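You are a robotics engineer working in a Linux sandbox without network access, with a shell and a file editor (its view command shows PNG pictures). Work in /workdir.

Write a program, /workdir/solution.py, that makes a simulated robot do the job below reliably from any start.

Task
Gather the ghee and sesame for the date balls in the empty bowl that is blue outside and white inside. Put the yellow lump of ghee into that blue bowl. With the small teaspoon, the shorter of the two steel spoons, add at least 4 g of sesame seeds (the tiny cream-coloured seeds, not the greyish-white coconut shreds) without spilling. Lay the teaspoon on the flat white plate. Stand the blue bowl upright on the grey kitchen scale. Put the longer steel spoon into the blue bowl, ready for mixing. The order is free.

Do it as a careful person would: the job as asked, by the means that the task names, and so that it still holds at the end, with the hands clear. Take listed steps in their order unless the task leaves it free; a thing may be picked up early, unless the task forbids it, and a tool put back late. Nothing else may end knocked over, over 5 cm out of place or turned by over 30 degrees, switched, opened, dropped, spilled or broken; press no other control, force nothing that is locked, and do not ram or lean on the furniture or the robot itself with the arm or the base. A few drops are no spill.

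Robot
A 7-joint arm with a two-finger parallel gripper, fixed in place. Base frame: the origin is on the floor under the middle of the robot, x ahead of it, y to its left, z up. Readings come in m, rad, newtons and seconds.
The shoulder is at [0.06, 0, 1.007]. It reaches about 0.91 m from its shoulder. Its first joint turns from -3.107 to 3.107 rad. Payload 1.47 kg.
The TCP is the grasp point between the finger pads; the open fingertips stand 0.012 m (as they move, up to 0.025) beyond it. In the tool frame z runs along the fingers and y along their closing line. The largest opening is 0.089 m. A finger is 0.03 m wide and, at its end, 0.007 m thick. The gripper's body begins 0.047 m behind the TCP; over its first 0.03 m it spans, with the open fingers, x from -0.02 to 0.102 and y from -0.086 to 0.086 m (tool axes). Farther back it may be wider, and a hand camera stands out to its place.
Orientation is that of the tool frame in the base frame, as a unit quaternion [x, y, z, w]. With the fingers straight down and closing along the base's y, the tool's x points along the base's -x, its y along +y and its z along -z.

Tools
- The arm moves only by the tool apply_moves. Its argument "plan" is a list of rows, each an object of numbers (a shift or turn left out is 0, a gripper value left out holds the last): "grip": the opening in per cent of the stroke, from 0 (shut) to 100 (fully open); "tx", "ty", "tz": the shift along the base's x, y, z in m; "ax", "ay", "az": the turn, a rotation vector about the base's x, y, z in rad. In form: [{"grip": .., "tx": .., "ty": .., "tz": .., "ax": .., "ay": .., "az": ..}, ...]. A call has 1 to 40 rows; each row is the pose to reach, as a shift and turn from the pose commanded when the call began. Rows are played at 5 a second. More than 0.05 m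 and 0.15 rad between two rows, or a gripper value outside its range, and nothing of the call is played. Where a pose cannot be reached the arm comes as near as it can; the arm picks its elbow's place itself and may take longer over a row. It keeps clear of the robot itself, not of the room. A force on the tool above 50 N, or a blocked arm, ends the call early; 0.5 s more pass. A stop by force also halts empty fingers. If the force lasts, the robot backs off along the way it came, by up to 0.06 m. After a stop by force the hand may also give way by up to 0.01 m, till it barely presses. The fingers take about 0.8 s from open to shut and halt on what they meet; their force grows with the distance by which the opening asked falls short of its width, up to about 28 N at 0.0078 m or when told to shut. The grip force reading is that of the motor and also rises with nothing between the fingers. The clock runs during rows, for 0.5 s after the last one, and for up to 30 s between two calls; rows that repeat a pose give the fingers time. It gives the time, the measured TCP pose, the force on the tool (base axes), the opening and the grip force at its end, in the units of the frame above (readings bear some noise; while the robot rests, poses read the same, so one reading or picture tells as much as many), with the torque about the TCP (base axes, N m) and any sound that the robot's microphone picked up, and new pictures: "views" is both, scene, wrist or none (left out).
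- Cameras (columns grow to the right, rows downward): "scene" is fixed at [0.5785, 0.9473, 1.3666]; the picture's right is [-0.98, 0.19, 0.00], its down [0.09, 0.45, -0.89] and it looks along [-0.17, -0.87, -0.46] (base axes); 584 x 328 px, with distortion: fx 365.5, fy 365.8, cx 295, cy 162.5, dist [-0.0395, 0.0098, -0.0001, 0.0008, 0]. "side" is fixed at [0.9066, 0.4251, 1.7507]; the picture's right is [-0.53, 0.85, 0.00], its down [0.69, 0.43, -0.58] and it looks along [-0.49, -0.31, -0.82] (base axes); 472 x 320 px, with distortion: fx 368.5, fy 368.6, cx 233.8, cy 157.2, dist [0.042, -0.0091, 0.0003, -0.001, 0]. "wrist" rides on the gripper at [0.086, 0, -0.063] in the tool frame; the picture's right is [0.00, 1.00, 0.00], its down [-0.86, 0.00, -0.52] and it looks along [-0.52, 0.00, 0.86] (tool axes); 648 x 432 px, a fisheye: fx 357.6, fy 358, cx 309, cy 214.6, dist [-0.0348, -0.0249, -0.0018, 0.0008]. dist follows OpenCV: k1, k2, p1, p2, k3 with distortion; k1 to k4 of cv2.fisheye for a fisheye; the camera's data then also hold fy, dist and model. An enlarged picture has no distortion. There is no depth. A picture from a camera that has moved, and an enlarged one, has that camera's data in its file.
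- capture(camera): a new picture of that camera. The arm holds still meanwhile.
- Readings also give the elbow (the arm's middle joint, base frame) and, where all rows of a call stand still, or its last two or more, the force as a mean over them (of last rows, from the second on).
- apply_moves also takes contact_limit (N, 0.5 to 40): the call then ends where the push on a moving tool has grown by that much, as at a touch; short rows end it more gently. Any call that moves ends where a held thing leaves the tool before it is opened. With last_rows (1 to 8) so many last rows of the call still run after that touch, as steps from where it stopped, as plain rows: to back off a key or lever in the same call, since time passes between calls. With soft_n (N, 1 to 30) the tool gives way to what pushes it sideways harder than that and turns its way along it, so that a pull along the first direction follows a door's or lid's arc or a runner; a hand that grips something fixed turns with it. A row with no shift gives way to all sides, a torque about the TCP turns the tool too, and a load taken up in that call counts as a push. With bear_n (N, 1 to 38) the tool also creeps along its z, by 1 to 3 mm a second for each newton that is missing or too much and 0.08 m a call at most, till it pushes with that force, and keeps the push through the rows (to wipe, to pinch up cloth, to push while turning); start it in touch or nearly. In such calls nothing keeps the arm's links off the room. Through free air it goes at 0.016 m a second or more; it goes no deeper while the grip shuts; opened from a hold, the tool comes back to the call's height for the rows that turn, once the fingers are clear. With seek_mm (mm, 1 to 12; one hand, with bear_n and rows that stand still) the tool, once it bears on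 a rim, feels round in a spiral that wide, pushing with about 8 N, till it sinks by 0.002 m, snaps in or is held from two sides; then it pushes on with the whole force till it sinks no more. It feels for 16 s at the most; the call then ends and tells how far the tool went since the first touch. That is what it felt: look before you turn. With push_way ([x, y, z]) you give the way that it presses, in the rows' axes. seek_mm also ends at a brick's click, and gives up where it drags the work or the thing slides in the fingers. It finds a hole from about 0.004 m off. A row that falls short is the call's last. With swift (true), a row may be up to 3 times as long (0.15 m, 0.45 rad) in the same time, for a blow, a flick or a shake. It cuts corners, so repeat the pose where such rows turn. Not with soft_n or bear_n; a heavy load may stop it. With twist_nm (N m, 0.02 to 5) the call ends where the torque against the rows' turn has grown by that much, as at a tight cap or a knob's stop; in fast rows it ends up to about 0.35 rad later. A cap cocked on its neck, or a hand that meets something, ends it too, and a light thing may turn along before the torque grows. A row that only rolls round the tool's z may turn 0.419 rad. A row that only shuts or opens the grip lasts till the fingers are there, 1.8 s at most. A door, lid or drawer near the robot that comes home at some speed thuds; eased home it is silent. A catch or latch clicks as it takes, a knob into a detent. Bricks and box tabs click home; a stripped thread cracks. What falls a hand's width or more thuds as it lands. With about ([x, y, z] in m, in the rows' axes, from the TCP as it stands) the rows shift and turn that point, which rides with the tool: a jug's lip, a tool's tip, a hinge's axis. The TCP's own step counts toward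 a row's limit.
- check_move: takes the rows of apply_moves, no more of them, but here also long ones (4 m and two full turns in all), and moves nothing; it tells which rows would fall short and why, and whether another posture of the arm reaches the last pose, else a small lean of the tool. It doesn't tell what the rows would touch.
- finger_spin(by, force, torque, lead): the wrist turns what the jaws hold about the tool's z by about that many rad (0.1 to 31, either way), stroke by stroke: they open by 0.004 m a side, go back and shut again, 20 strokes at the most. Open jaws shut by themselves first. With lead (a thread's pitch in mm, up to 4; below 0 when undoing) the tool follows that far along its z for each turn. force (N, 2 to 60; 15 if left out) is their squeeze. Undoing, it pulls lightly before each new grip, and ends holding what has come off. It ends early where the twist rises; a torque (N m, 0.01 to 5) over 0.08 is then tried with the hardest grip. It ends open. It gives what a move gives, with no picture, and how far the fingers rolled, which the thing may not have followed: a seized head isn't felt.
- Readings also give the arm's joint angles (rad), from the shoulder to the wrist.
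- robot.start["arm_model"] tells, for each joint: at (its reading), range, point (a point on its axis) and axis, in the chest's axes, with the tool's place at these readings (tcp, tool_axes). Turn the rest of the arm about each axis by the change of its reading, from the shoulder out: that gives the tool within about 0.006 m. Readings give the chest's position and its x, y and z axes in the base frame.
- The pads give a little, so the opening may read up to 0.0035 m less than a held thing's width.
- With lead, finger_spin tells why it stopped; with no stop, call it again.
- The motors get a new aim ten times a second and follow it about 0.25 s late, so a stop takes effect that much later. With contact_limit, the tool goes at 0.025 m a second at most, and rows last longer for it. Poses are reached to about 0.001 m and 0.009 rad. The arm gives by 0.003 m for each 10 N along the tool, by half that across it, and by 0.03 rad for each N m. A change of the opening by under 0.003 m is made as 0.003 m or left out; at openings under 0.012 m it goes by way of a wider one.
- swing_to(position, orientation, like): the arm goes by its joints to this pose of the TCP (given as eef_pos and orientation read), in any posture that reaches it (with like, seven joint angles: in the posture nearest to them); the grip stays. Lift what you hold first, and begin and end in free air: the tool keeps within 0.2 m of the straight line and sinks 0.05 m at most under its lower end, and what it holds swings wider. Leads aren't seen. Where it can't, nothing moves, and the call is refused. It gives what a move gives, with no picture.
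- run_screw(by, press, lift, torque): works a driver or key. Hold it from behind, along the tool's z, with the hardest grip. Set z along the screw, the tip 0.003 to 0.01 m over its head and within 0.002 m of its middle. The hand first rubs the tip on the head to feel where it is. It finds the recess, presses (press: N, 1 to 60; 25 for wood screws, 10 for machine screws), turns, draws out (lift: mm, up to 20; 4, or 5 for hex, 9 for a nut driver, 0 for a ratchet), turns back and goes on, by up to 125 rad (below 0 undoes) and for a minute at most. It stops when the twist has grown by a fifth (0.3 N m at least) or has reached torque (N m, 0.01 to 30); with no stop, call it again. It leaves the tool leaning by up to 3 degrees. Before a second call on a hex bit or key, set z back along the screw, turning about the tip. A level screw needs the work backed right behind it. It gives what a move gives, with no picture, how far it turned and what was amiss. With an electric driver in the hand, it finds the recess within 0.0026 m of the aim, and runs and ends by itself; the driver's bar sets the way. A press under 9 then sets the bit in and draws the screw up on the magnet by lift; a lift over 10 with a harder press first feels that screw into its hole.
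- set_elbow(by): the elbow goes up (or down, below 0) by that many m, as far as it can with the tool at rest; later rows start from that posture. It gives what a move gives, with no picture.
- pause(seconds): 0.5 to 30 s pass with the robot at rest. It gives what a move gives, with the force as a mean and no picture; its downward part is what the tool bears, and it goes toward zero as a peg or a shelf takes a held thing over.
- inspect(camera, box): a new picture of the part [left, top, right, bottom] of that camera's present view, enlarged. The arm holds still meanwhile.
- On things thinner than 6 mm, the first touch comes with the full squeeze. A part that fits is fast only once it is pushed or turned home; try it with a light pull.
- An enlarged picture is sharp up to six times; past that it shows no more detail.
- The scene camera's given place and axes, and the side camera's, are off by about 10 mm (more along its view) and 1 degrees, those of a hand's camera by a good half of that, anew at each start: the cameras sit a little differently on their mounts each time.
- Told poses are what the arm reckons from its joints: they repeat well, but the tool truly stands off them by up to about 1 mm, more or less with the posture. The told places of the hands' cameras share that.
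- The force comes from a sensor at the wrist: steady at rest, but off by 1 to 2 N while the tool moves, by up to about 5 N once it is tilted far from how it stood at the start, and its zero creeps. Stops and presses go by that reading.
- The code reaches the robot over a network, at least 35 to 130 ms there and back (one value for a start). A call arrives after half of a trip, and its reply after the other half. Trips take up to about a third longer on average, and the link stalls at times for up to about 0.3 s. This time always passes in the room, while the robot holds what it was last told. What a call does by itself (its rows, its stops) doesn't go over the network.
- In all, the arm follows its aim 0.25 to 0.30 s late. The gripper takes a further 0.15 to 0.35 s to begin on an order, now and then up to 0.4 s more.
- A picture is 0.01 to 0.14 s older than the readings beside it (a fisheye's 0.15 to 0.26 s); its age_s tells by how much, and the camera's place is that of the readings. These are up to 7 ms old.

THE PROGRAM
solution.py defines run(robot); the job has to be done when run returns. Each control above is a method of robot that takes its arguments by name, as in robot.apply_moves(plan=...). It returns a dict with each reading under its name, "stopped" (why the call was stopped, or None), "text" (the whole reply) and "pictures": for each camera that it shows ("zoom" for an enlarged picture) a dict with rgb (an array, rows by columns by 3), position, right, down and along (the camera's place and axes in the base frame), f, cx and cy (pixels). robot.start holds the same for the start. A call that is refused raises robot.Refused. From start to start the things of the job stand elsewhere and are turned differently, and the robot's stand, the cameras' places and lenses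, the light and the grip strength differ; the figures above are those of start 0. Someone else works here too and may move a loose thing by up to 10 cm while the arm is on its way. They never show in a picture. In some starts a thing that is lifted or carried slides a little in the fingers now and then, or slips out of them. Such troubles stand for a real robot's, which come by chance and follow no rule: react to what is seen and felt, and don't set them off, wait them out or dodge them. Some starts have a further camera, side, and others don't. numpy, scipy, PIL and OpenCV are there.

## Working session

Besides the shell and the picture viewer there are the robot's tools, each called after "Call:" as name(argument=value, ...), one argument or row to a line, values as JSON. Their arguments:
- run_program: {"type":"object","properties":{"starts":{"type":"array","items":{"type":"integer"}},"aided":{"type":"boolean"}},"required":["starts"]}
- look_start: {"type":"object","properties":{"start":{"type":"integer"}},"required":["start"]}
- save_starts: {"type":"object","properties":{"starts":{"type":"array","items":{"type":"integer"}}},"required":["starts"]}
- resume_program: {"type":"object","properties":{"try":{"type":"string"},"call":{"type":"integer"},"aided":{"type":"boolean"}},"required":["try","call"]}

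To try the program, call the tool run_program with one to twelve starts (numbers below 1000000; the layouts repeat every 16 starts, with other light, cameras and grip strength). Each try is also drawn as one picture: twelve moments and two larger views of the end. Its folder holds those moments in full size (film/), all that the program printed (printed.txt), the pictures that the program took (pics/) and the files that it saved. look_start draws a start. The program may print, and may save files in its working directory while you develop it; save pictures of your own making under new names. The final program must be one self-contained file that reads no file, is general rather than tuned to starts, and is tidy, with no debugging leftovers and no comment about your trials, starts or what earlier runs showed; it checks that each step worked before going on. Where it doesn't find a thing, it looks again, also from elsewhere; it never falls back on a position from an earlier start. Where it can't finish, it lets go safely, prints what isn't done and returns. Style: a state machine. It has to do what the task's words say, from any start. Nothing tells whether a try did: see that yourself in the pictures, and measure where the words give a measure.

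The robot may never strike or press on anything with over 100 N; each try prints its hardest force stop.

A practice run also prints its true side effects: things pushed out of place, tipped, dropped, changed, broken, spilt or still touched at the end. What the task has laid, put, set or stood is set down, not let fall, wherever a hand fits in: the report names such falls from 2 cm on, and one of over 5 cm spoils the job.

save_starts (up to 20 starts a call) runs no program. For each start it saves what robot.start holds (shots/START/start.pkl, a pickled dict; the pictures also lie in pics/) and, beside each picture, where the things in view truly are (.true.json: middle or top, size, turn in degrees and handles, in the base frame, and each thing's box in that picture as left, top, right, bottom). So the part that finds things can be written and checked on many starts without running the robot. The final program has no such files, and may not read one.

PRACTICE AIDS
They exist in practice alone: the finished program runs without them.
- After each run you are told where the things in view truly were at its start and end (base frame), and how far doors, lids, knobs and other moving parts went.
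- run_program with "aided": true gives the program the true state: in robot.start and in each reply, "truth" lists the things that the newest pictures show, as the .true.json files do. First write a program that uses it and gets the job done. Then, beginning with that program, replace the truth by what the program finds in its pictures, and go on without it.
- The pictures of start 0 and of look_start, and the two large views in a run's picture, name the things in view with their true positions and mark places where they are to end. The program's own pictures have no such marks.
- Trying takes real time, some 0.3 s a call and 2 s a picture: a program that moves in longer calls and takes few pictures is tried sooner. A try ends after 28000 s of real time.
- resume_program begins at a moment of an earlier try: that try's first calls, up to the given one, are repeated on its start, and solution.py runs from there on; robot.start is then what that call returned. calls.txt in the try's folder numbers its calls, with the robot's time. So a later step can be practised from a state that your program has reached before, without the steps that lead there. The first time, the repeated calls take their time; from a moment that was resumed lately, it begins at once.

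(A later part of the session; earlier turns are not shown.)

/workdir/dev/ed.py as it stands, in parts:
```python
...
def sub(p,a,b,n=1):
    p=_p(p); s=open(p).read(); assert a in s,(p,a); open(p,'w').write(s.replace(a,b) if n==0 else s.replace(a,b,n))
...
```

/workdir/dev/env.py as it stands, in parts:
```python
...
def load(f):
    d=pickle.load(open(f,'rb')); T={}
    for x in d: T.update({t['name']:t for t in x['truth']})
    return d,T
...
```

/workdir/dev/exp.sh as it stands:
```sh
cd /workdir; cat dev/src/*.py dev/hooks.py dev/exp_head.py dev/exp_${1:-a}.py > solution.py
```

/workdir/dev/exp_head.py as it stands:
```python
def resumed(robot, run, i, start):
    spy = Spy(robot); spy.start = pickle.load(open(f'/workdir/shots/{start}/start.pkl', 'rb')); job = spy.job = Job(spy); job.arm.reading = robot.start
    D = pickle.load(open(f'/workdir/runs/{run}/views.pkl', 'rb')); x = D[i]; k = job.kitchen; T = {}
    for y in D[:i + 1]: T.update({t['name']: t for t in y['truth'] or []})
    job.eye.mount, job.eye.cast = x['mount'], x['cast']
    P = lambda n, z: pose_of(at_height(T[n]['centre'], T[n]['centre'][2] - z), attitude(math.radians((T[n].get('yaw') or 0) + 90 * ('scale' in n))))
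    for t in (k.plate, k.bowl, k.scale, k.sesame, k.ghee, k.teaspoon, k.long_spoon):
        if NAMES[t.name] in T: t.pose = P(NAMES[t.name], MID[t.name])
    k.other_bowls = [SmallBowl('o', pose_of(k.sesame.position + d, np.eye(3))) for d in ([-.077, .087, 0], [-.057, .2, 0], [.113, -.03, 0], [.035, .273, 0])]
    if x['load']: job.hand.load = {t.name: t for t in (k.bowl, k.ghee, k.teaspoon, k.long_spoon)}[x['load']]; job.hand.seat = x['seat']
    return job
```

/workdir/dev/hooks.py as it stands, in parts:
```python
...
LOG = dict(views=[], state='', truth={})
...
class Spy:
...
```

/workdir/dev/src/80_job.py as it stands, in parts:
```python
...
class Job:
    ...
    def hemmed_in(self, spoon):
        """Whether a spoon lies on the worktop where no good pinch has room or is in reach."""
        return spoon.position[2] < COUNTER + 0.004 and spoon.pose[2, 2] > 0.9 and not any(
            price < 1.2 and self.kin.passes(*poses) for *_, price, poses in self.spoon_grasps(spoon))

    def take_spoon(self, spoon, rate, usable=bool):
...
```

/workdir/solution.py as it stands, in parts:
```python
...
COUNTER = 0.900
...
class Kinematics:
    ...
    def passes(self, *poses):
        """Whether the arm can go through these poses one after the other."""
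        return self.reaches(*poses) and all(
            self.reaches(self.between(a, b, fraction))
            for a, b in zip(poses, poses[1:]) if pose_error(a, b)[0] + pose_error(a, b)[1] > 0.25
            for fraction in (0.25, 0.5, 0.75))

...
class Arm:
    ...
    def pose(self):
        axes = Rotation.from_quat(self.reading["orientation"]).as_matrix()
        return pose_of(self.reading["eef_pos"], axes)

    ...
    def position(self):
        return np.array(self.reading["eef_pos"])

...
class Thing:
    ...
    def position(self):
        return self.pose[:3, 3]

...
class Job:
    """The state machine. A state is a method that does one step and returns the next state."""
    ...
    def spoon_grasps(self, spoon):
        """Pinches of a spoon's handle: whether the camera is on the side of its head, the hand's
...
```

```bash
cd /workdir && cat dev/src/40_outline.py dev/src/50_things.py
```

```text
# ---------------------------------------------------------------- outlines

Sighting = namedtuple("Sighting", "pose score")


class Outline:
    """The edge of a thing in its own frame, run round anticlockwise as seen from above.

    `lighter` tells that the thing is lighter than what lies round it, `least` how much of
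    the edge has to be in view for a full score, `rolls` the ways in which it may rest.
    """

    def __init__(self, corners, turns=1, lighter=True, least=0.5, count=120, rolls=(0,)):
        corners = np.vstack([corners, corners[:1]])
        length = np.r_[0, np.cumsum(np.linalg.norm(np.diff(corners, axis=0), axis=1))]
        stations = np.linspace(0, length[-1], count, endpoint=False)
        self.points, self.ahead = (
            np.column_stack([np.interp(s % length[-1], length, c) for c in corners.T])
            for s in (stations, stations + 0.001))
        self.turns, self.lighter, self.least, self.rolls = turns, lighter, least, rolls
        self.faint = 0.08 if lighter else 0.03
        self.steps = (0.002, 0.002, 0.0007 * (len(rolls) > 1), 0, 0, 0.03 * (turns > 1))

    def evidence(self, view, poses, blur=0.8):
        """For each pose and edge point: how well the picture shows it, and whether it could."""
        pixels, ahead = (view.project(sweep(poses, points)) for points in (self.points, self.ahead))
        along = ahead - pixels
        along /= np.linalg.norm(along, axis=-1, keepdims=True) + 1e-9
        slope = lookup(view.slopes[blur], pixels)
        inward = slope[..., 0] * along[..., 1] - slope[..., 1] * along[..., 0]
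        if not self.lighter:
            inward = np.abs(inward) - np.abs(np.sum(slope * along, axis=-1))
        clear = lookup(view.clear, pixels)
        return clear * inward / (np.linalg.norm(slope, axis=-1) + self.faint), clear

    def score(self, views, poses, blur=0.8):
        """The mean evidence; an edge that is mostly hidden counts for less."""
        shown, clear = np.mean([self.evidence(view, poses, blur) for view in views], axis=0)
        return shown.mean(axis=-1) / np.maximum(clear.mean(axis=-1), self.least)

    def fit(self, views, pose, steps, pivot=np.zeros(3)):
        """Climb to the best pose nearby. Steps: shifts along and turns about the own axes."""
        choices = [(-step, 0, step) if step else (0,) for step in steps]
        moves = np.array(list(itertools.product(*choices)))
        for scale, blur in ((1, 2.0), (0.5, 2.0), (0.25, 0.8), (0.12, 0.8), (0.06, 0.8)):
            nudges = np.tile(np.eye(4), (len(moves), 1, 1))
            nudges[:, :3, :3] = Rotation.from_rotvec(scale * moves[:, 3:]).as_matrix()
            nudges[:, :3, 3] = scale * moves[:, :3] + pivot - nudges[:, :3, :3] @ pivot
            for _ in range(5):
                scores = self.score(views, pose @ nudges, blur)
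                if scores.max() <= scores[len(moves) // 2]:
                    break
                pose = pose @ nudges[scores.argmax()]
        return Sighting(pose, float(self.score(views, pose)))

    def guesses(self, view, centre, half, count, lie=np.eye(4)):
        """Rough poses round a centre for the thing as it lies, turned any way; the best first."""
        step, points, ahead = 0.002, transform(lie, self.points), transform(lie, self.ahead)
        size, level = 1.2 * np.abs(points[:, :2]).max(), points[:, 2].mean()
        grid = Grid(centre + level * UP, half + size, step)
        camera = view.pose[:3, 3] - centre
        slope = slope_of(view.sample(view.shade, grid.points), 0.8).view(np.complex64)[..., 0]
        slope *= view.sees(grid.points)
        shape = (cv2.getOptimalDFTSize(len(slope)),) * 2
        spectra = {power: fft2((slope / (np.abs(slope) + faint)) ** power, shape)
                   for power, faint in ((1, 0.08), (2, 0.03))}

        def correlate(cells, inward, power):
            stencil = np.zeros(shape, np.complex64)
            np.add.at(stencil, (cells.imag.astype(int), cells.real.astype(int)), inward ** power)
            return ifft2(spectra[power] * fft2(stencil).conj()).real[:len(slope), :len(slope)]

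        def flattened(points):
            """Where the points show on the grid, from its middle, as complex numbers."""
            rays = points - camera
            return (camera + rays * (level - camera[2]) / rays[:, 2:]) @ [1, 1j, 0]

        # Each third of a shiny thing may be lighter or darker than what lies round it.
        thirds = np.array_split(np.argsort(points[:, 0]), 3)
        best, yaws = np.full(slope.shape, -np.inf), np.zeros(slope.shape)
        for yaw in np.linspace(0, 2 * math.pi, self.turns, endpoint=False):
            here, further = (flattened(each @ attitude(yaw).T) for each in (points, ahead))
            cells, inward = np.rint(here / step), 1j * np.exp(1j * np.angle(further - here))
            if self.lighter:
                match = correlate(cells, inward, 1)
            else:
                match = correlate(cells, inward, 2) + 0.7 * sum(
                    np.abs(correlate(cells[part], inward[part], 1)) for part in thirds)
            yaws[match > best] = yaw
            best = np.maximum(best, match)
        best[np.abs(grid.points - centre)[..., :2].max(axis=2) > half] = -np.inf
        for _ in range(count):
            cell = np.unravel_index(best.argmax(), best.shape)
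            yield pose_of(grid.points[cell] - level * UP, attitude(yaws[cell])) @ lie
            best[np.linalg.norm(grid.points - grid.points[cell], axis=2) < 0.25 * size] = -np.inf

    def settle(self, view, guess):
        """The best fit near a level pose, among the ways in which the thing may rest."""
        middle = self.points[:, 2].mean() * UP
        fits = [self.fit([view], guess @ pose_of(middle - axes @ middle, axes), self.steps)
                for axes in (attitude(0, 0, roll) for roll in self.rolls)]
        return max(fits, key=lambda fit: fit.score + 0.6 * fit.pose[2, 2])

    def search(self, view, centre, half, count=3, last=None):
        """The likeliest level places round a centre, the last known one among them; best first."""
        guesses = list(self.guesses(view, centre, half, count))
        if last is not None and apart(last[:3, 3], centre) < half:
            place = at_height(last[:3, 3], centre[2])
            guesses.append(pose_of(place, attitude(bearing(last[:3, 0]))))
        return sorted((self.settle(view, guess) for guess in guesses), key=lambda fit: -fit.score)


def shared_line(first, second):
    """Origin, yaw and pitch of the x axis on which two (camera place, pose) guesses agree."""
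    (eye, pose), (other_eye, other) = first, second
    ray = pose[:3, 3] - eye
    normal = np.cross(other[:3, 3] - other_eye, other[:3, 0])
    along = np.cross(np.cross(ray, pose[:3, 0]), normal)
    along *= np.sign(along @ pose[:3, 0]) / (np.linalg.norm(along) + 1e-12)
    if apart(eye, other_eye) < 0.02 or min(along @ pose[:3, 0], along @ other[:3, 0]) < 0.9:
        return None
    depth = (other_eye - eye) @ normal / (ray @ normal + 1e-12)
    return eye + depth * ray, bearing(along), -math.asin(along[2])


def ring(radius, height, count=72):
    angles = np.linspace(0, 2 * math.pi, count, endpoint=False)
    return np.array([radius * heading(angle) + height * UP for angle in angles])


def disc(radius, height):
    return np.vstack([ring(r, height, 48) for r in np.linspace(radius / 8, radius, 8)])


# ---------------------------------------------------------------- the things

class Thing:
    """Something on the worktop. Its pose is where it was last seen, or None.

    `find` looks for it round a centre that lies at the height of its foot, `body` holds points
    on its surface and `clearance` tells how far points keep from it.
    """

    def __init__(self, name):
        self.name, self.pose = name, None

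    @property
    def position(self):
        return self.pose[:3, 3]

    def hide_in(self, view, pose):
        view.hide(transform(pose, 1.06 * self.body))

    def expected(self, sighting):
        """Whether it shows where it was last seen or left; there less evidence will do."""
        return self.pose is not None and apart(sighting.pose[:3, 3], self.position) < 0.015

    def find(self, view, centre, half):
        for sighting in self.outline.search(view, centre, half, last=self.pose):
            if (sighting.score > 0.72 * self.convincing and self.expected(sighting)
                    or sighting.score > self.convincing and self.looks_right(view, *sighting)):
                return Sighting(pose_of(at_height(sighting.pose[:3, 3], centre[2]),
                                        sighting.pose[:3, :3]), sighting.score)
        return None


class Dish(Thing):
    convincing = 0.58

    def __init__(self, name, radius, height, floor):
        super().__init__(name)
        self.radius, self.height, self.floor = radius, height, floor
        self.outline = Outline(ring(radius, height + 0.0005), least=0.4)
        self.body = np.vstack([ring(share * radius, level * height, 16)
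                               for share, level in ((0.5, 0), (0.7, 0.3), (0.85, 0.52), (1, 1))])

    def clearance(self, points):
        local = points - self.position
        return np.maximum(np.hypot(local[..., 0], local[..., 1]) - self.radius,
                          local[..., 2] - self.height)

    def surface(self, points, margin):
        """The greatest height of its inside within a margin of each point, else the worktop's."""
        reach = np.linalg.norm((points - self.position)[..., :2], axis=-1)
        share = np.clip((reach + margin) / self.radius, 0.45, 1)
        wall = (self.height - self.floor) * ((share - 0.45) / 0.55) ** 2
        return np.where(reach < self.radius + margin, self.position[2] + self.floor + wall, COUNTER)


class Plate(Dish):
    def __init__(self):
        super().__init__("plate", 0.100, 0.020, 0.005)

    def looks_right(self, view, pose, score):
        """White from its brim to well inside."""
        inner, brim = (view.colours(transform(pose, ring(r, 0.012))) for r in (0.055, 0.09))
        return min(len(inner), len(brim)) > 8 and np.median(inner) > 0.7 * np.median(brim) > 60


class BlueBowl(Dish):
    WHITE_RADIUS = 0.074

    def __init__(self):
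        super().__init__("blue bowl", 0.075, 0.068, 0.009)
        self.outline = Outline(ring(self.WHITE_RADIUS, self.height + 0.0005), least=0.4)

    def looks_right(self, view, pose, score):
        """Blue along its rim."""
        rings = transform(pose, [ring(r, self.height) for r in np.arange(0.072, 0.082, 0.001)])
        red, _, blue = np.moveaxis(view.sample(view.rgb, rings), -1, 0)
        blueness = ((blue - red) / (blue + red + 20)).max(axis=0)[view.sees(rings).all(axis=0)]
        return len(blueness) > 8 and np.percentile(blueness, 75) > 0.1


class SmallBowl(Dish):
    """One of the bowls of ingredients; `find` picks out the one with the sesame."""

    SEED_LEVEL = 0.040

    def __init__(self, name, pose=None):
        super().__init__(name, 0.058, 0.049, 0.03)
        self.pose, self.rivals = pose, []

    def creaminess(self, view, pose):
        """How evenly light and how warm the content shows, measured against the white rim."""
        content = view.colours(transform(pose, disc(0.036, self.SEED_LEVEL)))
        rim = view.colours(transform(pose, ring(0.055, self.height - 0.001)))
        if len(content) < 100 or len(rim) < 20:
            return 0.0
        content = content / np.percentile(rim, 80, axis=0)
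        red, green, blue = np.median(content, axis=0)
        return np.percentile(content.mean(axis=1), 15) + min((red - blue) / green, 0.3)

    def bowls(self, view, centre, half):
        """The small bowls round a centre, each scored by the creaminess of its content."""
        return [Sighting(rim.pose, 2.0 if self.expected(rim) else self.creaminess(view, rim.pose))
                for rim in self.outline.search(view, centre, half, count=9)
                if rim.score > (0.4 if self.expected(rim) else 0.58)
                and all(dish.clearance(rim.pose[:3, 3]) > 0
                        for dish in self.rivals if dish.pose is not None)]

    def find(self, view, centre, half):
        best = max(self.bowls(view, centre, half), key=lambda bowl: bowl.score, default=None)
        return best if best and best.score > 0.99 else None


class Scale(Thing):
    """Its x runs from the display toward the far end."""

    HALF = np.array([0.110, 0.085])
    height = 0.018
    PAN = np.array([0.015, 0.0, height])
    convincing = 0.5

    def __init__(self):
        super().__init__("scale")
        corners = ring(0.018, self.height, 32) @ attitude(0.01).T
        corners[:, :2] += np.sign(corners[:, :2]) * (self.HALF - 0.018)
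        self.outline = Outline(corners, turns=90, least=0.35, count=160)

    def looks_right(self, view, pose, score):
        """An even grey inside its edge."""
        top = view.colours(transform(pose, self.outline.points * [0.85, 0.85, 1]))
        return len(top) > 20 and np.ptp(np.median(top, axis=0)) < 0.2 * np.median(top)

    def find(self, view, centre, half):
        sighting = super().find(view, centre, half)
        if sighting is None:
            return None
        poses = [sighting.pose, sighting.pose @ pose_of(np.zeros(3), attitude(math.pi))]
        if self.pose is not None:
            return Sighting(max(poses, key=lambda p: p[:3, 0] @ self.pose[:3, 0]), sighting.score)
        panel = np.array([(x, y, self.height) for x in np.arange(-0.1, -0.06, 0.002)
                          for y in np.arange(-0.065, 0.065, 0.002)])
        ends = [view.colours(transform(pose, panel)) for pose in poses]
        if min(map(len, ends)) < 0.6 * len(panel):
            return None
        darkest = [np.percentile(end.mean(axis=1), 2) for end in ends]
        return Sighting(poses[np.argmin(darkest)], sighting.score)

    def clearance(self, points):
        local = (points - self.position) @ self.pose[:3, :3]
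        return np.maximum((np.abs(local[..., :2]) - self.HALF).max(axis=-1),
                          local[..., 2] - self.height)

    def surface(self, points, margin):
        return COUNTER + self.height * (self.clearance(points * [1, 1, 0]) < margin)


class Ghee(Thing):
    RADIUS, HEIGHT = 0.028, 0.033

    def __init__(self):
        super().__init__("ghee")
        self.body = np.vstack([ring(self.RADIUS, 0, 12), ring(self.RADIUS, 0.015, 12),
                               ring(0.6 * self.RADIUS, self.HEIGHT, 12)])

    def find(self, view, centre, half):
        """A round patch of clear yellow and of the lump's size."""
        grid = Grid(centre + UP * self.HEIGHT / 2, half + 2 * self.RADIUS, 0.0015)
        colours = cv2.GaussianBlur(view.sample(view.rgb, grid.points), (0, 0), 1)
        red, green, blue = np.moveaxis(colours + 1, -1, 0)
        yellow = (blue < 0.78 * green) & (green > 0.76 * red) & (green > 60)
        yellow &= view.sees(grid.points)
        yellow = cv2.morphologyEx(yellow.astype(np.uint8), cv2.MORPH_CLOSE, np.ones((3, 3)))
        yellow = cv2.morphologyEx(yellow, cv2.MORPH_OPEN, np.ones((7, 7)))
        found = []
        for contour in cv2.findContours(yellow, cv2.RETR_EXTERNAL, cv2.CHAIN_APPROX_NONE)[0]:
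            patch = cv2.fillConvexPoly(np.zeros_like(yellow), cv2.convexHull(contour), 1) > 0
            size = patch.sum() * grid.step ** 2 / (math.pi * self.RADIUS ** 2)
            middle = at_height(grid.points[patch].mean(axis=0), centre[2])
            r, g, b = np.median(colours[patch], axis=0)
            pure = g > 100 and b < 0.72 * g and g - b > 0.655 * (r - b) and 0.55 < size < 1.7
            sighting = Sighting(pose_of(middle, np.eye(3)), min(size, 1 / size))
            if np.abs(middle - centre).max() < half and (
                    pure or sighting.score > 0.4 and self.expected(sighting)):
                found.append(sighting)
        return max(found, key=lambda sighting: sighting.score, default=None)


class Spoon(Thing):
    """Its x runs toward the tip, from the point under its middle where it lies on a top."""

    # Distance from the tip, half width and height of the edge, as shares of the length.
    EDGE = np.array([
        (0.000, 0.025, 0.064), (0.021, 0.054, 0.063), (0.057, 0.079, 0.062), (0.107, 0.098, 0.061),
        (0.164, 0.105, 0.061), (0.214, 0.099, 0.066), (0.264, 0.077, 0.072), (0.300, 0.049, 0.079),
        (0.321, 0.021, 0.084), (0.386, 0.016, 0.093), (0.460, 0.018, 0.087), (0.604, 0.024, 0.057),
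        (0.746, 0.031, 0.029), (0.820, 0.033, 0.016), (0.929, 0.035, 0.014), (0.971, 0.032, 0.018),
        (0.993, 0.018, 0.021), (1.000, 0.004, 0.021)])
    convincing = 0.55

    def __init__(self, name, length, grip_share):
        super().__init__(name)
        self.length, self.grip_share, self.other = length, grip_share, None
        left = length * (self.EDGE * [-1, 1, 1] + [0.5, 0, 0]) * [0.996, 1, 1] - [0, 0.0003, 0]
        corners = np.vstack([left, left[::-1] * [1, -1, 1]])
        self.outline = Outline(corners, turns=120, lighter=False, least=0.6, rolls=(0, -0.25, 0.25))
        self.held_outline = Outline(corners, lighter=False, least=0.3, count=200)
        in_head = self.outline.points[:, 0] > self.spine(0.31)[0]
        self.head, self.handle = self.outline.points[in_head], self.outline.points[~in_head]
        self.handle_outline = Outline(self.handle, turns=120, lighter=False)
        self.tip = self.spine(0)
        self.body = np.vstack([self.outline.points[::4], self.spine(0.18) * [1, 1, 0]])

    def spine(self, share):
        """The point on the middle line at this share of the length from the tip."""
        return self.length * np.array(
            [0.5 - share, 0, np.interp(share, self.EDGE[:, 0], self.EDGE[:, 2])])

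    def lies_at(self, pose):
        return self.pose is not None and pose_error(pose, self.pose)[0] < 0.03

    def tones(self, view, pose):
        """For points all over its hollow: how light and cream-coloured they show."""
        middle = self.spine(0.16)
        hollow = np.vstack([middle + (self.head - middle) * math.sqrt(share)
                            for share in np.linspace(0.02, 0.7, 14)])
        smooth = cv2.GaussianBlur(view.rgb, (0, 0), 1.5)
        return view.sample(smooth, transform(pose, hollow)) @ [1, 1, -1]

    def leans_in(self, view, bowl):
        """Whether it shows with its head down in the bowl and its handle over the rim."""
        axes, head, middle = attitude(0, 0.43), self.spine(0.16), bowl.position + 0.033 * UP
        for guess in self.outline.guesses(view, middle, 0.04, 3, pose_of(-axes @ head, axes)):
            pose, score = self.outline.fit([view], guess, (0.002, 0.002, 0.004, 0.08, 0.04, 0.02))
            if score > 0.42 and apart(transform(pose, head), middle) < 0.04:
                return True
        return False

    def tumbled(self, views, centre, half):
        """Poses that several views agree on, be it tilted, on its edge or up in a bowl.

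        In a bowl only its handle may show. On its edge it is too thin to be told from other
        lines as surely, so that counts for less.
        """
        def credit(poses, scores):
            return scores + 0.15 * (abs(poses[..., 2, 2]) - 1)

        lies = [(self.outline, pose_of(0.015 * UP, attitude(0, 0, roll))) for roll in (-1.4, 1.4)]
        lies += [(outline, pose_of(height * UP, attitude(0, pitch)))
                 for pitch, height in ((-0.4, 0.03), (0, 0.01), (0.3, 0.035), (0.6, 0.045))
                 for outline in (self.outline, self.handle_outline)]
        guesses = [(view.pose[:3, 3], guess) for view in views for outline, lie in lies
                   for guess in outline.guesses(view, at_height(centre, COUNTER), half, 3, lie)]
        lines = filter(None, itertools.starmap(shared_line, itertools.permutations(guesses, 2)))
        starts = [] if self.pose is None else [Sighting(self.pose, 1.0)]
        for origin, yaw, pitch in lines:
            if apart(origin, centre) < 2 * half and abs(origin[2] - COUNTER - 0.04) < 0.05:
                poses = np.array([pose_of(origin, attitude(yaw, pitch, roll))
                                  for roll in (-1.4, -0.4, 0, 0.4, 1.4)])
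                scores = credit(poses, self.outline.score(views, poses, 2.0))
                starts.append(Sighting(poses[scores.argmax()], scores.max()))
        for start, _ in sorted(starts, key=lambda start: -start.score)[:15]:
            pose, score = self.outline.fit(views, start, (0.002, 0.002, 0.002, 0.15, 0.04, 0.03))
            if any(self.is_steel(view, pose) for view in views):
                yield Sighting(pose, credit(pose, score))

    def is_steel(self, view, pose):
        steel = view.colours(transform(pose, [self.spine(s) for s in np.linspace(0.1, 0.95, 30)]))
        return len(steel) > 4 and np.ptp(np.median(steel, axis=0)) < 0.4 * np.median(steel)

    def hide_in(self, view, pose):
        for part in (self.head, self.handle):
            view.hide(transform(pose, part * [1.03, 1.2, 1]))

    def looks_right(self, view, pose, score):
        """With its head in view, steel grey, and no better seen as the other spoon."""
        if view.sees(transform(pose, self.head)).mean() < 0.6 or not self.is_steel(view, pose):
            return False
        outward = np.cross(self.outline.ahead - self.outline.points, UP) / 0.001
        ground = view.colours(transform(pose, self.outline.points + 0.007 * outward))
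        dark, light = np.percentile(ground.mean(axis=1) + 25, (20, 80))
        if score < 0.64 and light > 2 * dark:
            return False
        return self.other.outline.search(view, pose[:3, 3], 0.04, count=1)[0].score < score
```

```bash
cd /workdir && cat dev/src/60_kitchen.py dev/hooks.py dev/setup.py dev/ed.py; cat runs/037_start6057/calls.txt | sed -n 55,70p; cat runs/037_start6057/printed.txt
```

```text
# ---------------------------------------------------------------- looking round

class Eye:
    """The hand camera."""

    def __init__(self, arm):
        self.arm = arm
        self.mount, self.cast = np.eye(4), np.ones(3)
        self.seat = inverse(arm.pose) @ self.view(arm.robot.start["pictures"]["wrist"]).pose

    def view(self, picture):
        return View(picture, self.arm.pose, self.arm.gap, self.mount, self.cast)

    def look(self):
        return self.view(self.arm.robot.capture(camera="wrist")["pictures"]["wrist"])

    def look_from_above(self, point, distance, twist=0.0):
        """Take the empty hand to where the camera faces the point, and look.

        The camera looks straight down, as far as the arm's reach allows.
        """
        for share, pitch in itertools.product((1, 0.5), (0.54, 0.7, 0.35, 0.85, 0.2, 1.0, 0.05)):
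            axes = hand_axes(self.arm.kin.azimuth(point) + share * twist, pitch)
            pose = pose_of(point - axes @ (self.seat[:3, 3] + distance * self.seat[:3, 2]), axes)
            if self.arm.kin.reaches(pose):
                self.arm.travel(pose, STROKE)
                break
        return self.look()

    def calibrate(self, views):
        """Learn the camera's seat and colour cast; returns the views set right."""
        mount = calibrate(views)
        if mount is not None:
            self.mount = mount
        self.cast = colour_cast(views)
        return [View(view.picture, view.hand, view.gap, self.mount, self.cast) for view in views]


class Kitchen:
    """What is known of the worktop: where things stand, and what room they leave."""

    # Views of the worktop: the azimuth and distance from the shoulder of the point looked at,
    # the hand's twist and the camera's distance. Two low ones pin down the camera's seat.
    NEAR_VIEWS = ((1.0, 0.53, 0.0, 0.42), (0.65, 0.50, 1.2, 0.42), (0.3, 0.50, -1.2, 0.42),
                  (-0.05, 0.55, 0.0, 0.42))
    LOW_VIEWS = ((0.5, 0.50, 1.5, 0.22), (0.5, 0.50, -1.5, 0.22))
    FAR_VIEWS = ((-0.45, 0.55, 0.0, 0.42), (0.05, 0.70, 0.5, 0.42), (0.5, 0.38, 0.0, 0.42),
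                 (0.5, 0.68, -0.5, 0.42), (0.9, 0.70, 0.0, 0.42), (1.3, 0.50, 0.0, 0.42))

    def __init__(self, eye):
        self.eye = eye
        self.plate, self.bowl, self.scale, self.ghee = Plate(), BlueBowl(), Scale(), Ghee()
        self.sesame = SmallBowl("sesame")
        self.teaspoon = Spoon("teaspoon", 0.140, grip_share=0.585)
        self.long_spoon = Spoon("long spoon", 0.189, grip_share=0.5)
        self.teaspoon.other, self.long_spoon.other = self.long_spoon, self.teaspoon
        self.sesame.rivals = [self.plate, self.bowl]
        self.other_bowls = []

    def view_over(self, azimuth, reach, twist, distance):
        point = at_height(self.eye.arm.kin.shoulder + reach * heading(azimuth), COUNTER)
        return self.eye.look_from_above(point, distance, twist)

    def survey(self):
        """Look over the worktop and note where each thing shows best."""
        places = self.NEAR_VIEWS[:2] + self.LOW_VIEWS + self.NEAR_VIEWS[2:]
        views = self.eye.calibrate([self.view_over(*place) for place in places])
        for thing in (self.plate, self.scale, self.bowl, self.ghee, self.teaspoon, self.long_spoon):
            sightings = [self.sight(thing, view, view.pose[:3, 3], 0.3) for view in views]
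            best = max(filter(None, sightings), key=lambda s: s.score, default=None)
            thing.pose = best.pose if best else None
        self.sort_bowls(views)

    def sort_bowls(self, views):
        """Note the small bowls in these views and look closely into the creamiest for sesame."""
        self.sesame.pose, self.other_bowls = None, []
        bowls = [bowl for view in views
                 for bowl in self.sesame.bowls(view, at_height(view.pose[:3, 3], COUNTER), 0.3)]
        for pose, _ in sorted(bowls, key=lambda bowl: -bowl.score):
            if all(apart(pose[:3, 3], bowl.position) > 0.08 for bowl in self.other_bowls):
                self.other_bowls.append(SmallBowl("small bowl", pose))
        for bowl in self.other_bowls[:3]:
            view = self.eye.look_from_above(bowl.position, 0.26)
            sighting = self.sight(self.sesame, view, bowl.position, 0.1)
            if sighting:
                self.sesame.pose = sighting.pose
                self.other_bowls.remove(bowl)
                return True
        return False

    def dishes(self):
        known = [dish for dish in (self.plate, self.bowl, self.sesame) if dish.pose is not None]
        return known + [bowl for bowl in self.other_bowls
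                        if all(dish.clearance(bowl.position) > 0 for dish in known)]

    def obstacles(self, spare=()):
        return [thing for thing in self.dishes() + [self.scale]
                if thing.pose is not None and thing not in spare]

    def dishes_under(self, thing):
        return [dish for dish in self.dishes() if self.holds(dish, thing, dish.radius)]

    def surface(self, points, margin=0.0):
        """The height of the worktop, or of what stands on it, under each point."""
        heights = np.full(points.shape[:-1], COUNTER)
        for thing in self.obstacles():
            heights = np.maximum(heights, thing.surface(points, margin))
        return heights

    def edges(self):
        return [transform(thing.pose, thing.outline.points) for thing in self.obstacles()]

    def knows_places(self):
        return all(t.pose is not None for t in (self.plate, self.bowl, self.sesame, self.scale))

    def holds(self, base, thing, within):
        """Whether the thing was last seen this near to the middle of the base."""
        return (base.pose is not None and thing.pose is not None
                and apart(thing.position, base.position) < within)

    def ghee_offset(self, bowl):
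        """Where the ghee lies from the middle of a bowl, as seen from above, if it is in there."""
        inside = self.holds(bowl, self.ghee, 0.05)
        return at_height(self.ghee.position - bowl.position, 0) if inside else np.zeros(3)

    def support(self, thing, point):
        """The height of what the thing would stand on at this point."""
        if isinstance(thing, (Ghee, Spoon)):
            for dish in (self.plate, self.bowl):
                if dish.pose is not None and apart(point, dish.position) < 0.6 * dish.radius:
                    return dish.position[2] + dish.floor
        if thing is not self.scale and self.scale.pose is not None:
            if self.scale.clearance(at_height(point, COUNTER)) < 0:
                return COUNTER + self.scale.height
        return COUNTER

    def sight(self, thing, view, point, half):
        """Find a thing that stands level, at the height of what it stands on there."""
        if isinstance(thing, Spoon):
            view = view.without(self.edges())
        height = self.support(thing, point) if half < 0.2 else COUNTER
        sighting = thing.find(view, at_height(point, height), half)
        if sighting:
            found = sighting.pose[:3, 3]
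            if abs(self.support(thing, found) - height) > 0.002:
                sighting = thing.find(view, at_height(found, self.support(thing, found)), 0.03)
        if sighting and isinstance(thing, Spoon):
            return sighting if self.could_rest(thing, sighting.pose, 0.005) else None
        return sighting

    def could_rest(self, spoon, pose, sunk):
        """Whether a spoon in this pose is borne at both ends, and sunk no deeper than given.

        Face up it may lie on food; on its edge it has to touch what is known to be there.
        """
        body, front = transform(pose, spoon.body), spoon.body[:, 0] > 0.01
        gaps, most = body[:, 2] - self.surface(body, 0.005), 0.008 + 0.016 * abs(pose[2, 2])
        return (np.min(body[:, 2] - self.surface(body)) > -sunk
                and max(gaps[front].min(), gaps[~front].min()) < most)

    def spot(self, thing, view, half=0.13):
        """Look for a thing near its last place. Returns whether it was seen."""
        sighting = self.sight(thing, view, thing.position, half)
        if sighting:
            thing.pose = sighting.pose
        return bool(sighting)

    def locate(self, *things):
        """Seek those of the things whose place is not known."""
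        for thing in things:
            if thing.pose is None:
                self.seek(thing)

    def seek(self, thing, near=None):
        """Look for a thing with the empty hand: over its likeliest place, then everywhere."""
        if thing.pose is not None:
            near = thing.position
        if thing is self.sesame:
            found = any(self.sort_bowls([self.view_over(*place) for place in places])
                        for places in (self.NEAR_VIEWS, self.FAR_VIEWS))
        else:
            sighting = next(filter(None, self.sightings(thing, near)), None)
            found, thing.pose = bool(sighting), sighting and sighting.pose
        if not found:
            raise Trouble(f"the {thing.name} is nowhere to be seen")

    def sightings(self, thing, near):
        """What closer looks show of a thing: at its likeliest place, then wherever it may be."""
        if near is not None:
            yield self.look_closely(thing, near)
        for place in self.NEAR_VIEWS + self.FAR_VIEWS:
            view = self.view_over(*place)
            glimpse = thing.find(view, at_height(view.pose[:3, 3], COUNTER), 0.3)
            if glimpse:
                yield self.look_closely(thing, glimpse.pose[:3, 3])
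        if isinstance(thing, Spoon):
            yield from (self.look_closely(thing, dish.position) for dish in self.obstacles())

    def look_closely(self, thing, point):
        """Look from above and from two sides; the views together show a spoon that has tumbled."""
        views, azimuth = [], self.eye.arm.kin.azimuth(point)
        for offset in (np.zeros(3), 0.11 * heading(azimuth + 2.1), 0.11 * heading(azimuth - 2.1)):
            views.append(self.eye.look_from_above(at_height(point, COUNTER + 0.02) + offset, 0.29))
            sighting = self.sight(thing, views[-1], point, 0.16)
            if sighting:
                return sighting
        if not isinstance(thing, Spoon):
            return None
        fits = thing.tumbled([view.without(self.edges()) for view in views], point, 0.08)
        likely = [fit for fit in fits if not thing.other.lies_at(fit.pose) and (
            fit.score * fit.pose[2, 2] > 0.5
            or fit.score > 0.35 and self.could_rest(thing, fit.pose, 0.02))]
        return max(likely, key=lambda fit: fit.score - apart(fit.pose[:3, 3], point), default=None)

    def rests_on(self, thing, base, within):
        """Look afresh at both: whether the thing lies this near to the middle of its base."""
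        self.locate(thing, base)
        inward = -0.05 * heading(self.eye.arm.kin.azimuth(base.position))
        view = self.eye.look_from_above(base.position + inward, 0.32)
        if self.spot(thing, view):
            thing.hide_in(view, thing.pose)
        else:
            self.seek(thing)
        if not self.spot(base, view):
            self.seek(base)
        return self.holds(base, thing, within)

    def leans_in(self, spoon, bowl):
        """Look afresh, from up to three sides: whether the spoon leans in the bowl."""
        self.locate(bowl)
        for twist in (0.0, 1.0, -1.0):
            view = self.eye.look_from_above(bowl.position, 0.33, twist)
            if self.spot(bowl, view) and spoon.leans_in(view, bowl):
                return True
        return False

    def clearance(self, points, spare=()):
        """How far these points keep from the dishes and the scale, but for those spared."""
        return min((thing.clearance(points).min() for thing in self.obstacles(spare)), default=1.0)

    def headroom(self, points, spare):
        """How far each set of points has to rise to pass over what lies under or near it."""
        floor = np.full(points.shape[:-1], COUNTER + 0.003)
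        for thing in self.obstacles(spare):
            near = thing.clearance(points * [1, 1, 0]) < 0.018
            floor = np.maximum(floor, near * (thing.position[2] + thing.height))
        return np.max(floor + 0.026 - points[..., 2], axis=-1)




# ---- development hooks (not part of the final program)
import pickle, traceback, time
LOG = dict(views=[], state='', truth={})
NAMES = {'plate': 'side plate', 'blue bowl': 'cereal bowl', 'scale': 'kitchen scale', 'ghee': 'ghee lump', 'sesame': 'sesame bowl', 'teaspoon': 'teaspoon', 'long spoon': 'spoon'}
def dlog(*a):
    with open('log.txt', 'a') as f: print(*a, file=f)
def f3(v): return np.round(np.asarray(v, float), 3).tolist()
class Spy:
    def __init__(s, robot): s.r = robot; s.start = robot.start; s.Refused = robot.Refused; s.job = None
    def __getattr__(s, name):
        def call(**kw):
            rep = getattr(s.r, name)(**kw)
            if 'truth' in rep and rep.get('pictures'): LOG['truth'] = {t['name']: t for t in rep['truth']}
            if name in ('capture', 'inspect'):
                j = s.job; pic = list(rep['pictures'].values())[0]
                LOG['views'].append(dict(tag=LOG['state'], kind=name, pic=pic, truth=rep.get('truth'), pose=j.arm.pose, gap=j.arm.gap, mount=j.eye.mount, cast=j.eye.cast,
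                                         load=j.hand.load and j.hand.load.name, seat=j.hand.seat))
                dlog('   pic', len(LOG['views']) - 1, name)
            else:
                dlog('  ', name, len(kw.get('plan', [])), 't', rep['time_s'], 'p', f3(rep['eef_pos']), 'F', rep['ft_force'], 'gap', rep['finger_gap'], 'gf', rep['grip_force'], 'q7', rep['joint angles'][6], 'q3', rep['joint angles'][2], (rep['stopped'] or '')[:90])
            return rep
        return call
def versus(name, pose, lift=0):
    t = LOG['truth'].get(NAMES.get(name))
    if not t: return ''
    c = np.array(t['centre']); mid = transform(pose, [0, 0, lift])
    return f"err {f3(mid - c)} yaw {math.degrees(bearing(pose[:3, 0])):.0f}/{t.get('yaw')} tilt {math.degrees(math.acos(min(1, pose[2, 2]))):.0f}/{t.get('tilt')}"
MID = {'plate': .01, 'blue bowl': .034, 'scale': .009, 'ghee': .014, 'sesame': .025, 'teaspoon': .007, 'long spoon': .009}
_sight = Kitchen.sight
def sight(self, thing, view, point, half):
    s = _sight(self, thing, view, point, half)
    if s or half < 0.25: dlog('   sight', thing.name, s and (round(s.score, 2), f3(s.pose[:3, 3])), versus(thing.name, s.pose, MID[thing.name]) if s else '')
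    return s
Kitchen.sight = sight
_track = Hand.track_spoon
def track(self, view):
    old = self.seat; ok = _track(self, view)
    d = inverse(old) @ self.seat
    dlog('   track', ok, round(float(self.load.held_outline.score([view], self.load_pose)), 2), 'moved', f3(transform(d, self.load.spine(self.load.grip_share)) - self.load.spine(self.load.grip_share)), f3(rotation_vector(d[:3, :3])), 'angles', f3(hand_angles(self.seat[:3, :3].T)), versus(self.load.name, self.load_pose, MID[self.load.name]))
    return ok
Hand.track_spoon = track
def _state(name):
    fn = getattr(Job, name)
    def state(self):
        LOG['state'] = name; dlog(name, self.arm.reading['time_s'])
        try: return fn(self)
        except Trouble as t: dlog('TROUBLE', t); raise
    state.__name__ = name; setattr(Job, name, state)
for _n in [n for n in vars(Job) if n.startswith(('take_', 'put_', 'lay_')) and n != 'take_spoon' or n in ('survey', 'scoop', 'pour', 'recover', 'withdraw', 'review')]: _state(_n)
def zoom_at(job, points, pad=6):
    v = job.eye.look(); p = v.project(points); lo, hi = p.min(0) - pad, p.max(0) + pad
    c, r = (lo + hi) / 2, (hi - lo).max() / 2
    return job.robot.inspect(camera='wrist', box=[int(max(0, c[0] - r)), int(max(0, c[1] - r)), int(min(648, c[0] + r)), int(min(432, c[1] + r))])
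def read_scale(job):
    k = job.kitchen; LOG['state'] = 'final'
    for tw in (1.0, -1.0): job.eye.look_from_above(k.bowl.position + .03 * UP, 0.27, tw)
    LOG['state'] = 'display'
    P = transform(k.scale.pose, [-0.085, 0, 0.018])
    job.eye.look_from_above(P - 0.03 * k.scale.pose[:3, 0], 0.3)
    rep = zoom_at(job, P + ring(0.045, 0)); cv2.imwrite('display.png', cv2.resize(rep['pictures']['zoom']['rgb'][:, :, ::-1], (160, 160), interpolation=cv2.INTER_AREA))
def run(robot):
    spy = Spy(robot); job = spy.job = Job(spy)
    try:
        setup(job); job.run()
        pass
    except Exception: print(traceback.format_exc())
    pickle.dump(LOG['views'], open('views.pkl', 'wb'))
    print('tries', list(job.tries.values()), 'scoops', job.scoops, 'seeds', round(job.seeds_poured, 1), LOG.get('cov'), 't', job.arm.reading['time_s'])
_tumbled = Spoon.tumbled
def tumbled(self, views, centre, half):
    L = sorted(_tumbled(self, views, centre, half), key=lambda s: -s.score)
    if not L: dlog('   tumbled nothing at', f3(centre)); return L
    s = L[0]; dlog('   tumbled', round(s.score, 2), f3(s.pose[:3, 3]), f3(angles_of(s.pose[:3, :3])), versus(self.name, s.pose, MID[self.name]), 'at', f3(centre))
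    return L
Spoon.tumbled = tumbled
def setup(job):
    w = job.tip_into
    def tip(bowl):
        views = w(bowl); a, b = (job.hand.load.tones(v, v.hand @ job.hand.seat) for v in views); c = round(float(np.mean(a > 1.25 * b + 10)), 2)
        dlog('   covered', c); LOG.setdefault('cov', []).append(c)
        return views
    job.tip_into = tip
import glob as _g
def _p(p): return p if '/' in p else _g.glob('/workdir/dev/src/'+p+'*')[0]
def sub(p,a,b,n=1):
    p=_p(p); s=open(p).read(); assert a in s,(p,a); open(p,'w').write(s.replace(a,b) if n==0 else s.replace(a,b,n))
def cut(p,a,b,new):
    p=_p(p); s=open(p).read(); i=s.index(a); j=s.index(b,i) if b else len(s); open(p,'w').write(s[:i]+new+s[j:])
55 115.3 s apply_moves
56 115.4 s capture
57 118.0 s apply_moves
58 119.8 s apply_moves
59 121.5 s apply_moves
60 123.4 s apply_moves
61 124.8 s apply_moves
62 126.9 s apply_moves
63 128.7 s apply_moves
64 129.8 s swing_to
65 131.7 s apply_moves
66 131.8 s capture
67 133.8 s apply_moves
68 135.0 s apply_moves
69 136.7 s apply_moves
70 138.1 s swing_to
Trouble in take_teaspoon: the teaspoon does not sit well between the fingers
Trouble in take_teaspoon: the place is out of reach
Trouble in take_teaspoon: the place is out of reach
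Trouble in take_teaspoon: the place is out of reach
Trouble in take_teaspoon: the place is out of reach
Trouble in take_teaspoon: the place is out of reach
Trouble in take_teaspoon: the place is out of reach
Trouble in take_teaspoon: the place is out of reach
Trouble in take_teaspoon: the place is out of reach
Trouble in take_teaspoon: the place is out of reach
Trouble in take_teaspoon: the place is out of reach
Trouble in take_teaspoon: the place is out of reach
Trouble in take_teaspoon: the place is out of reach
Trouble in take_teaspoon: the place is out of reach
Trouble in take_teaspoon: the place is out of reach
Trouble in take_teaspoon: the place is out of reach
Not done: the sesame in the blue bowl; the teaspoon on the plate
```

```bash
cd /workdir && python - <<'E'
exec(open('dev/ed.py').read())
sub('80','''        return spoon.position[2] < COUNTER + 0.004 and spoon.pose[2, 2] > 0.9 and not any(
            price < 1.2 and self.kin.passes(*poses) for *_, price, poses in self.spoon_grasps(spoon))
''','''        good = (poses for *_, price, poses in self.spoon_grasps(spoon) if price < 1.2)
        return (spoon.position[2] < COUNTER + 0.004 and spoon.pose[2, 2] > 0.9
                and not any(self.kin.passes(*poses) for poses in good))
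''')
E
cat > dev/exp_a.py <<'E'
def run(robot):
    spy = Spy(robot); spy.start = pickle.load(open('/workdir/shots/6057/start.pkl', 'rb')); job = spy.job = Job(spy); job.arm.reading = robot.start
    try: job.run()
    except Exception: print(traceback.format_exc())
    pickle.dump(LOG['views'], open('views.pkl', 'wb'))
    print('tries', list(job.tries.values()), 'scoops', job.scoops, 't', job.arm.reading['time_s'])
E
bash dev/exp.sh a; python -m pyflakes solution.py; awk 'length>100' dev/src/*.py; cp runs/037_start6057/solution.py /tmp/ 2>/dev/null; ls runs/037_start6057
```

```text
calls.txt
film
film.png
pics
printed.txt
solution.py
python3.13: No module named pyflakes
```

Call:
resume_program(
  try="037_start6057",
  call=63,
  aided=true,
)

```text
start 6057: the program ran to its end; ended at 440 s after 147 calls; force stops 0; side effects: none; picture: runs/039_start6057/film.png
truly, at the start (base frame, m): ghee lump middle [0.319, 0.318, 0.919]; cereal bowl middle [0.41, 0.106, 0.934], turned 28.0 degrees; teaspoon middle [0.534, 0.453, 0.907], turned -140.0 degrees; sesame bowl middle [0.688, 0.213, 0.925], turned -45.0 degrees; side plate middle [0.318, 0.318, 0.91], turned -45.0 degrees; kitchen scale pan top [0.425, 0.597, 0.918], turned -41.0 degrees; spoon middle [0.677, 0.021, 0.909], turned -76.0 degrees; kitchen scale tare button middle [0.399, 0.483, 0.919], slid to -0.0 (shut 0.0, open 0.002); kitchen scale middle [0.413, 0.584, 0.909], turned -41.0 degrees; walnut piece middle [0.575, 0.319, 0.932], turned -19.0 degrees; walnut piece middle [0.579, 0.303, 0.929], turned -42.0 degrees; walnut piece middle [0.592, 0.318, 0.927], turned -20.0 degrees; walnut half middle [0.596, 0.29, 0.933], turned -46.0 degrees; walnut piece middle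 [0.603, 0.328, 0.927], turned -46.0 degrees; walnut half middle [0.597, 0.271, 0.93], turned -54.0 degrees; walnut piece middle [0.614, 0.34, 0.931], turned -45.0 degrees
truly, at the end (base frame, m): ghee lump middle [0.436, 0.604, 0.94]; cereal bowl middle [0.424, 0.594, 0.952], turned 69.0 degrees; teaspoon middle [0.318, 0.318, 0.913], turned -40.0 degrees; sesame bowl middle [0.688, 0.213, 0.925], turned -45.0 degrees; side plate middle [0.318, 0.318, 0.91], turned -45.0 degrees; kitchen scale pan top [0.425, 0.597, 0.918], turned -41.0 degrees; spoon middle [0.446, 0.631, 0.975], turned -123.0 degrees; kitchen scale middle [0.413, 0.584, 0.909], turned -41.0 degrees; kitchen scale tare button middle [0.399, 0.483, 0.919], slid to -0.0 (shut 0.0, open 0.002); grinder lid middle [0.657, 0.785, 1.093], turned -45.0 degrees; pulse key middle [0.594, 0.722, 0.931], slid to -0.0 (shut 0.0, open 0.002); pistachio bowl middle [0.631, 0.413, 0.925], turned -45.0 degrees; grinder jug middle [0.673, 0.77, 1.029], turned -45.0 degrees; walnut piece middle [0.575, 0.319, 0.932], turned -19.0 degrees; walnut piece middle [0.614, 0.34, 0.931], turned -45.0 degrees; walnut piece middle [0.603, 0.328, 0.927], turned -46.0 degrees
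truly, parts that move: kitchen scale tare button slides from 0 (shut) to 2 (open) mm: -0 at the start, -0 to -0 on the way, -0 at the end; pulse key slides from 0 (shut) to 2 (open) mm: -0 at the start, -0 to -0 on the way, -0 at the end
The job is done.
tries [1, 2, 1, 1] scoops 2 t 439.9
```

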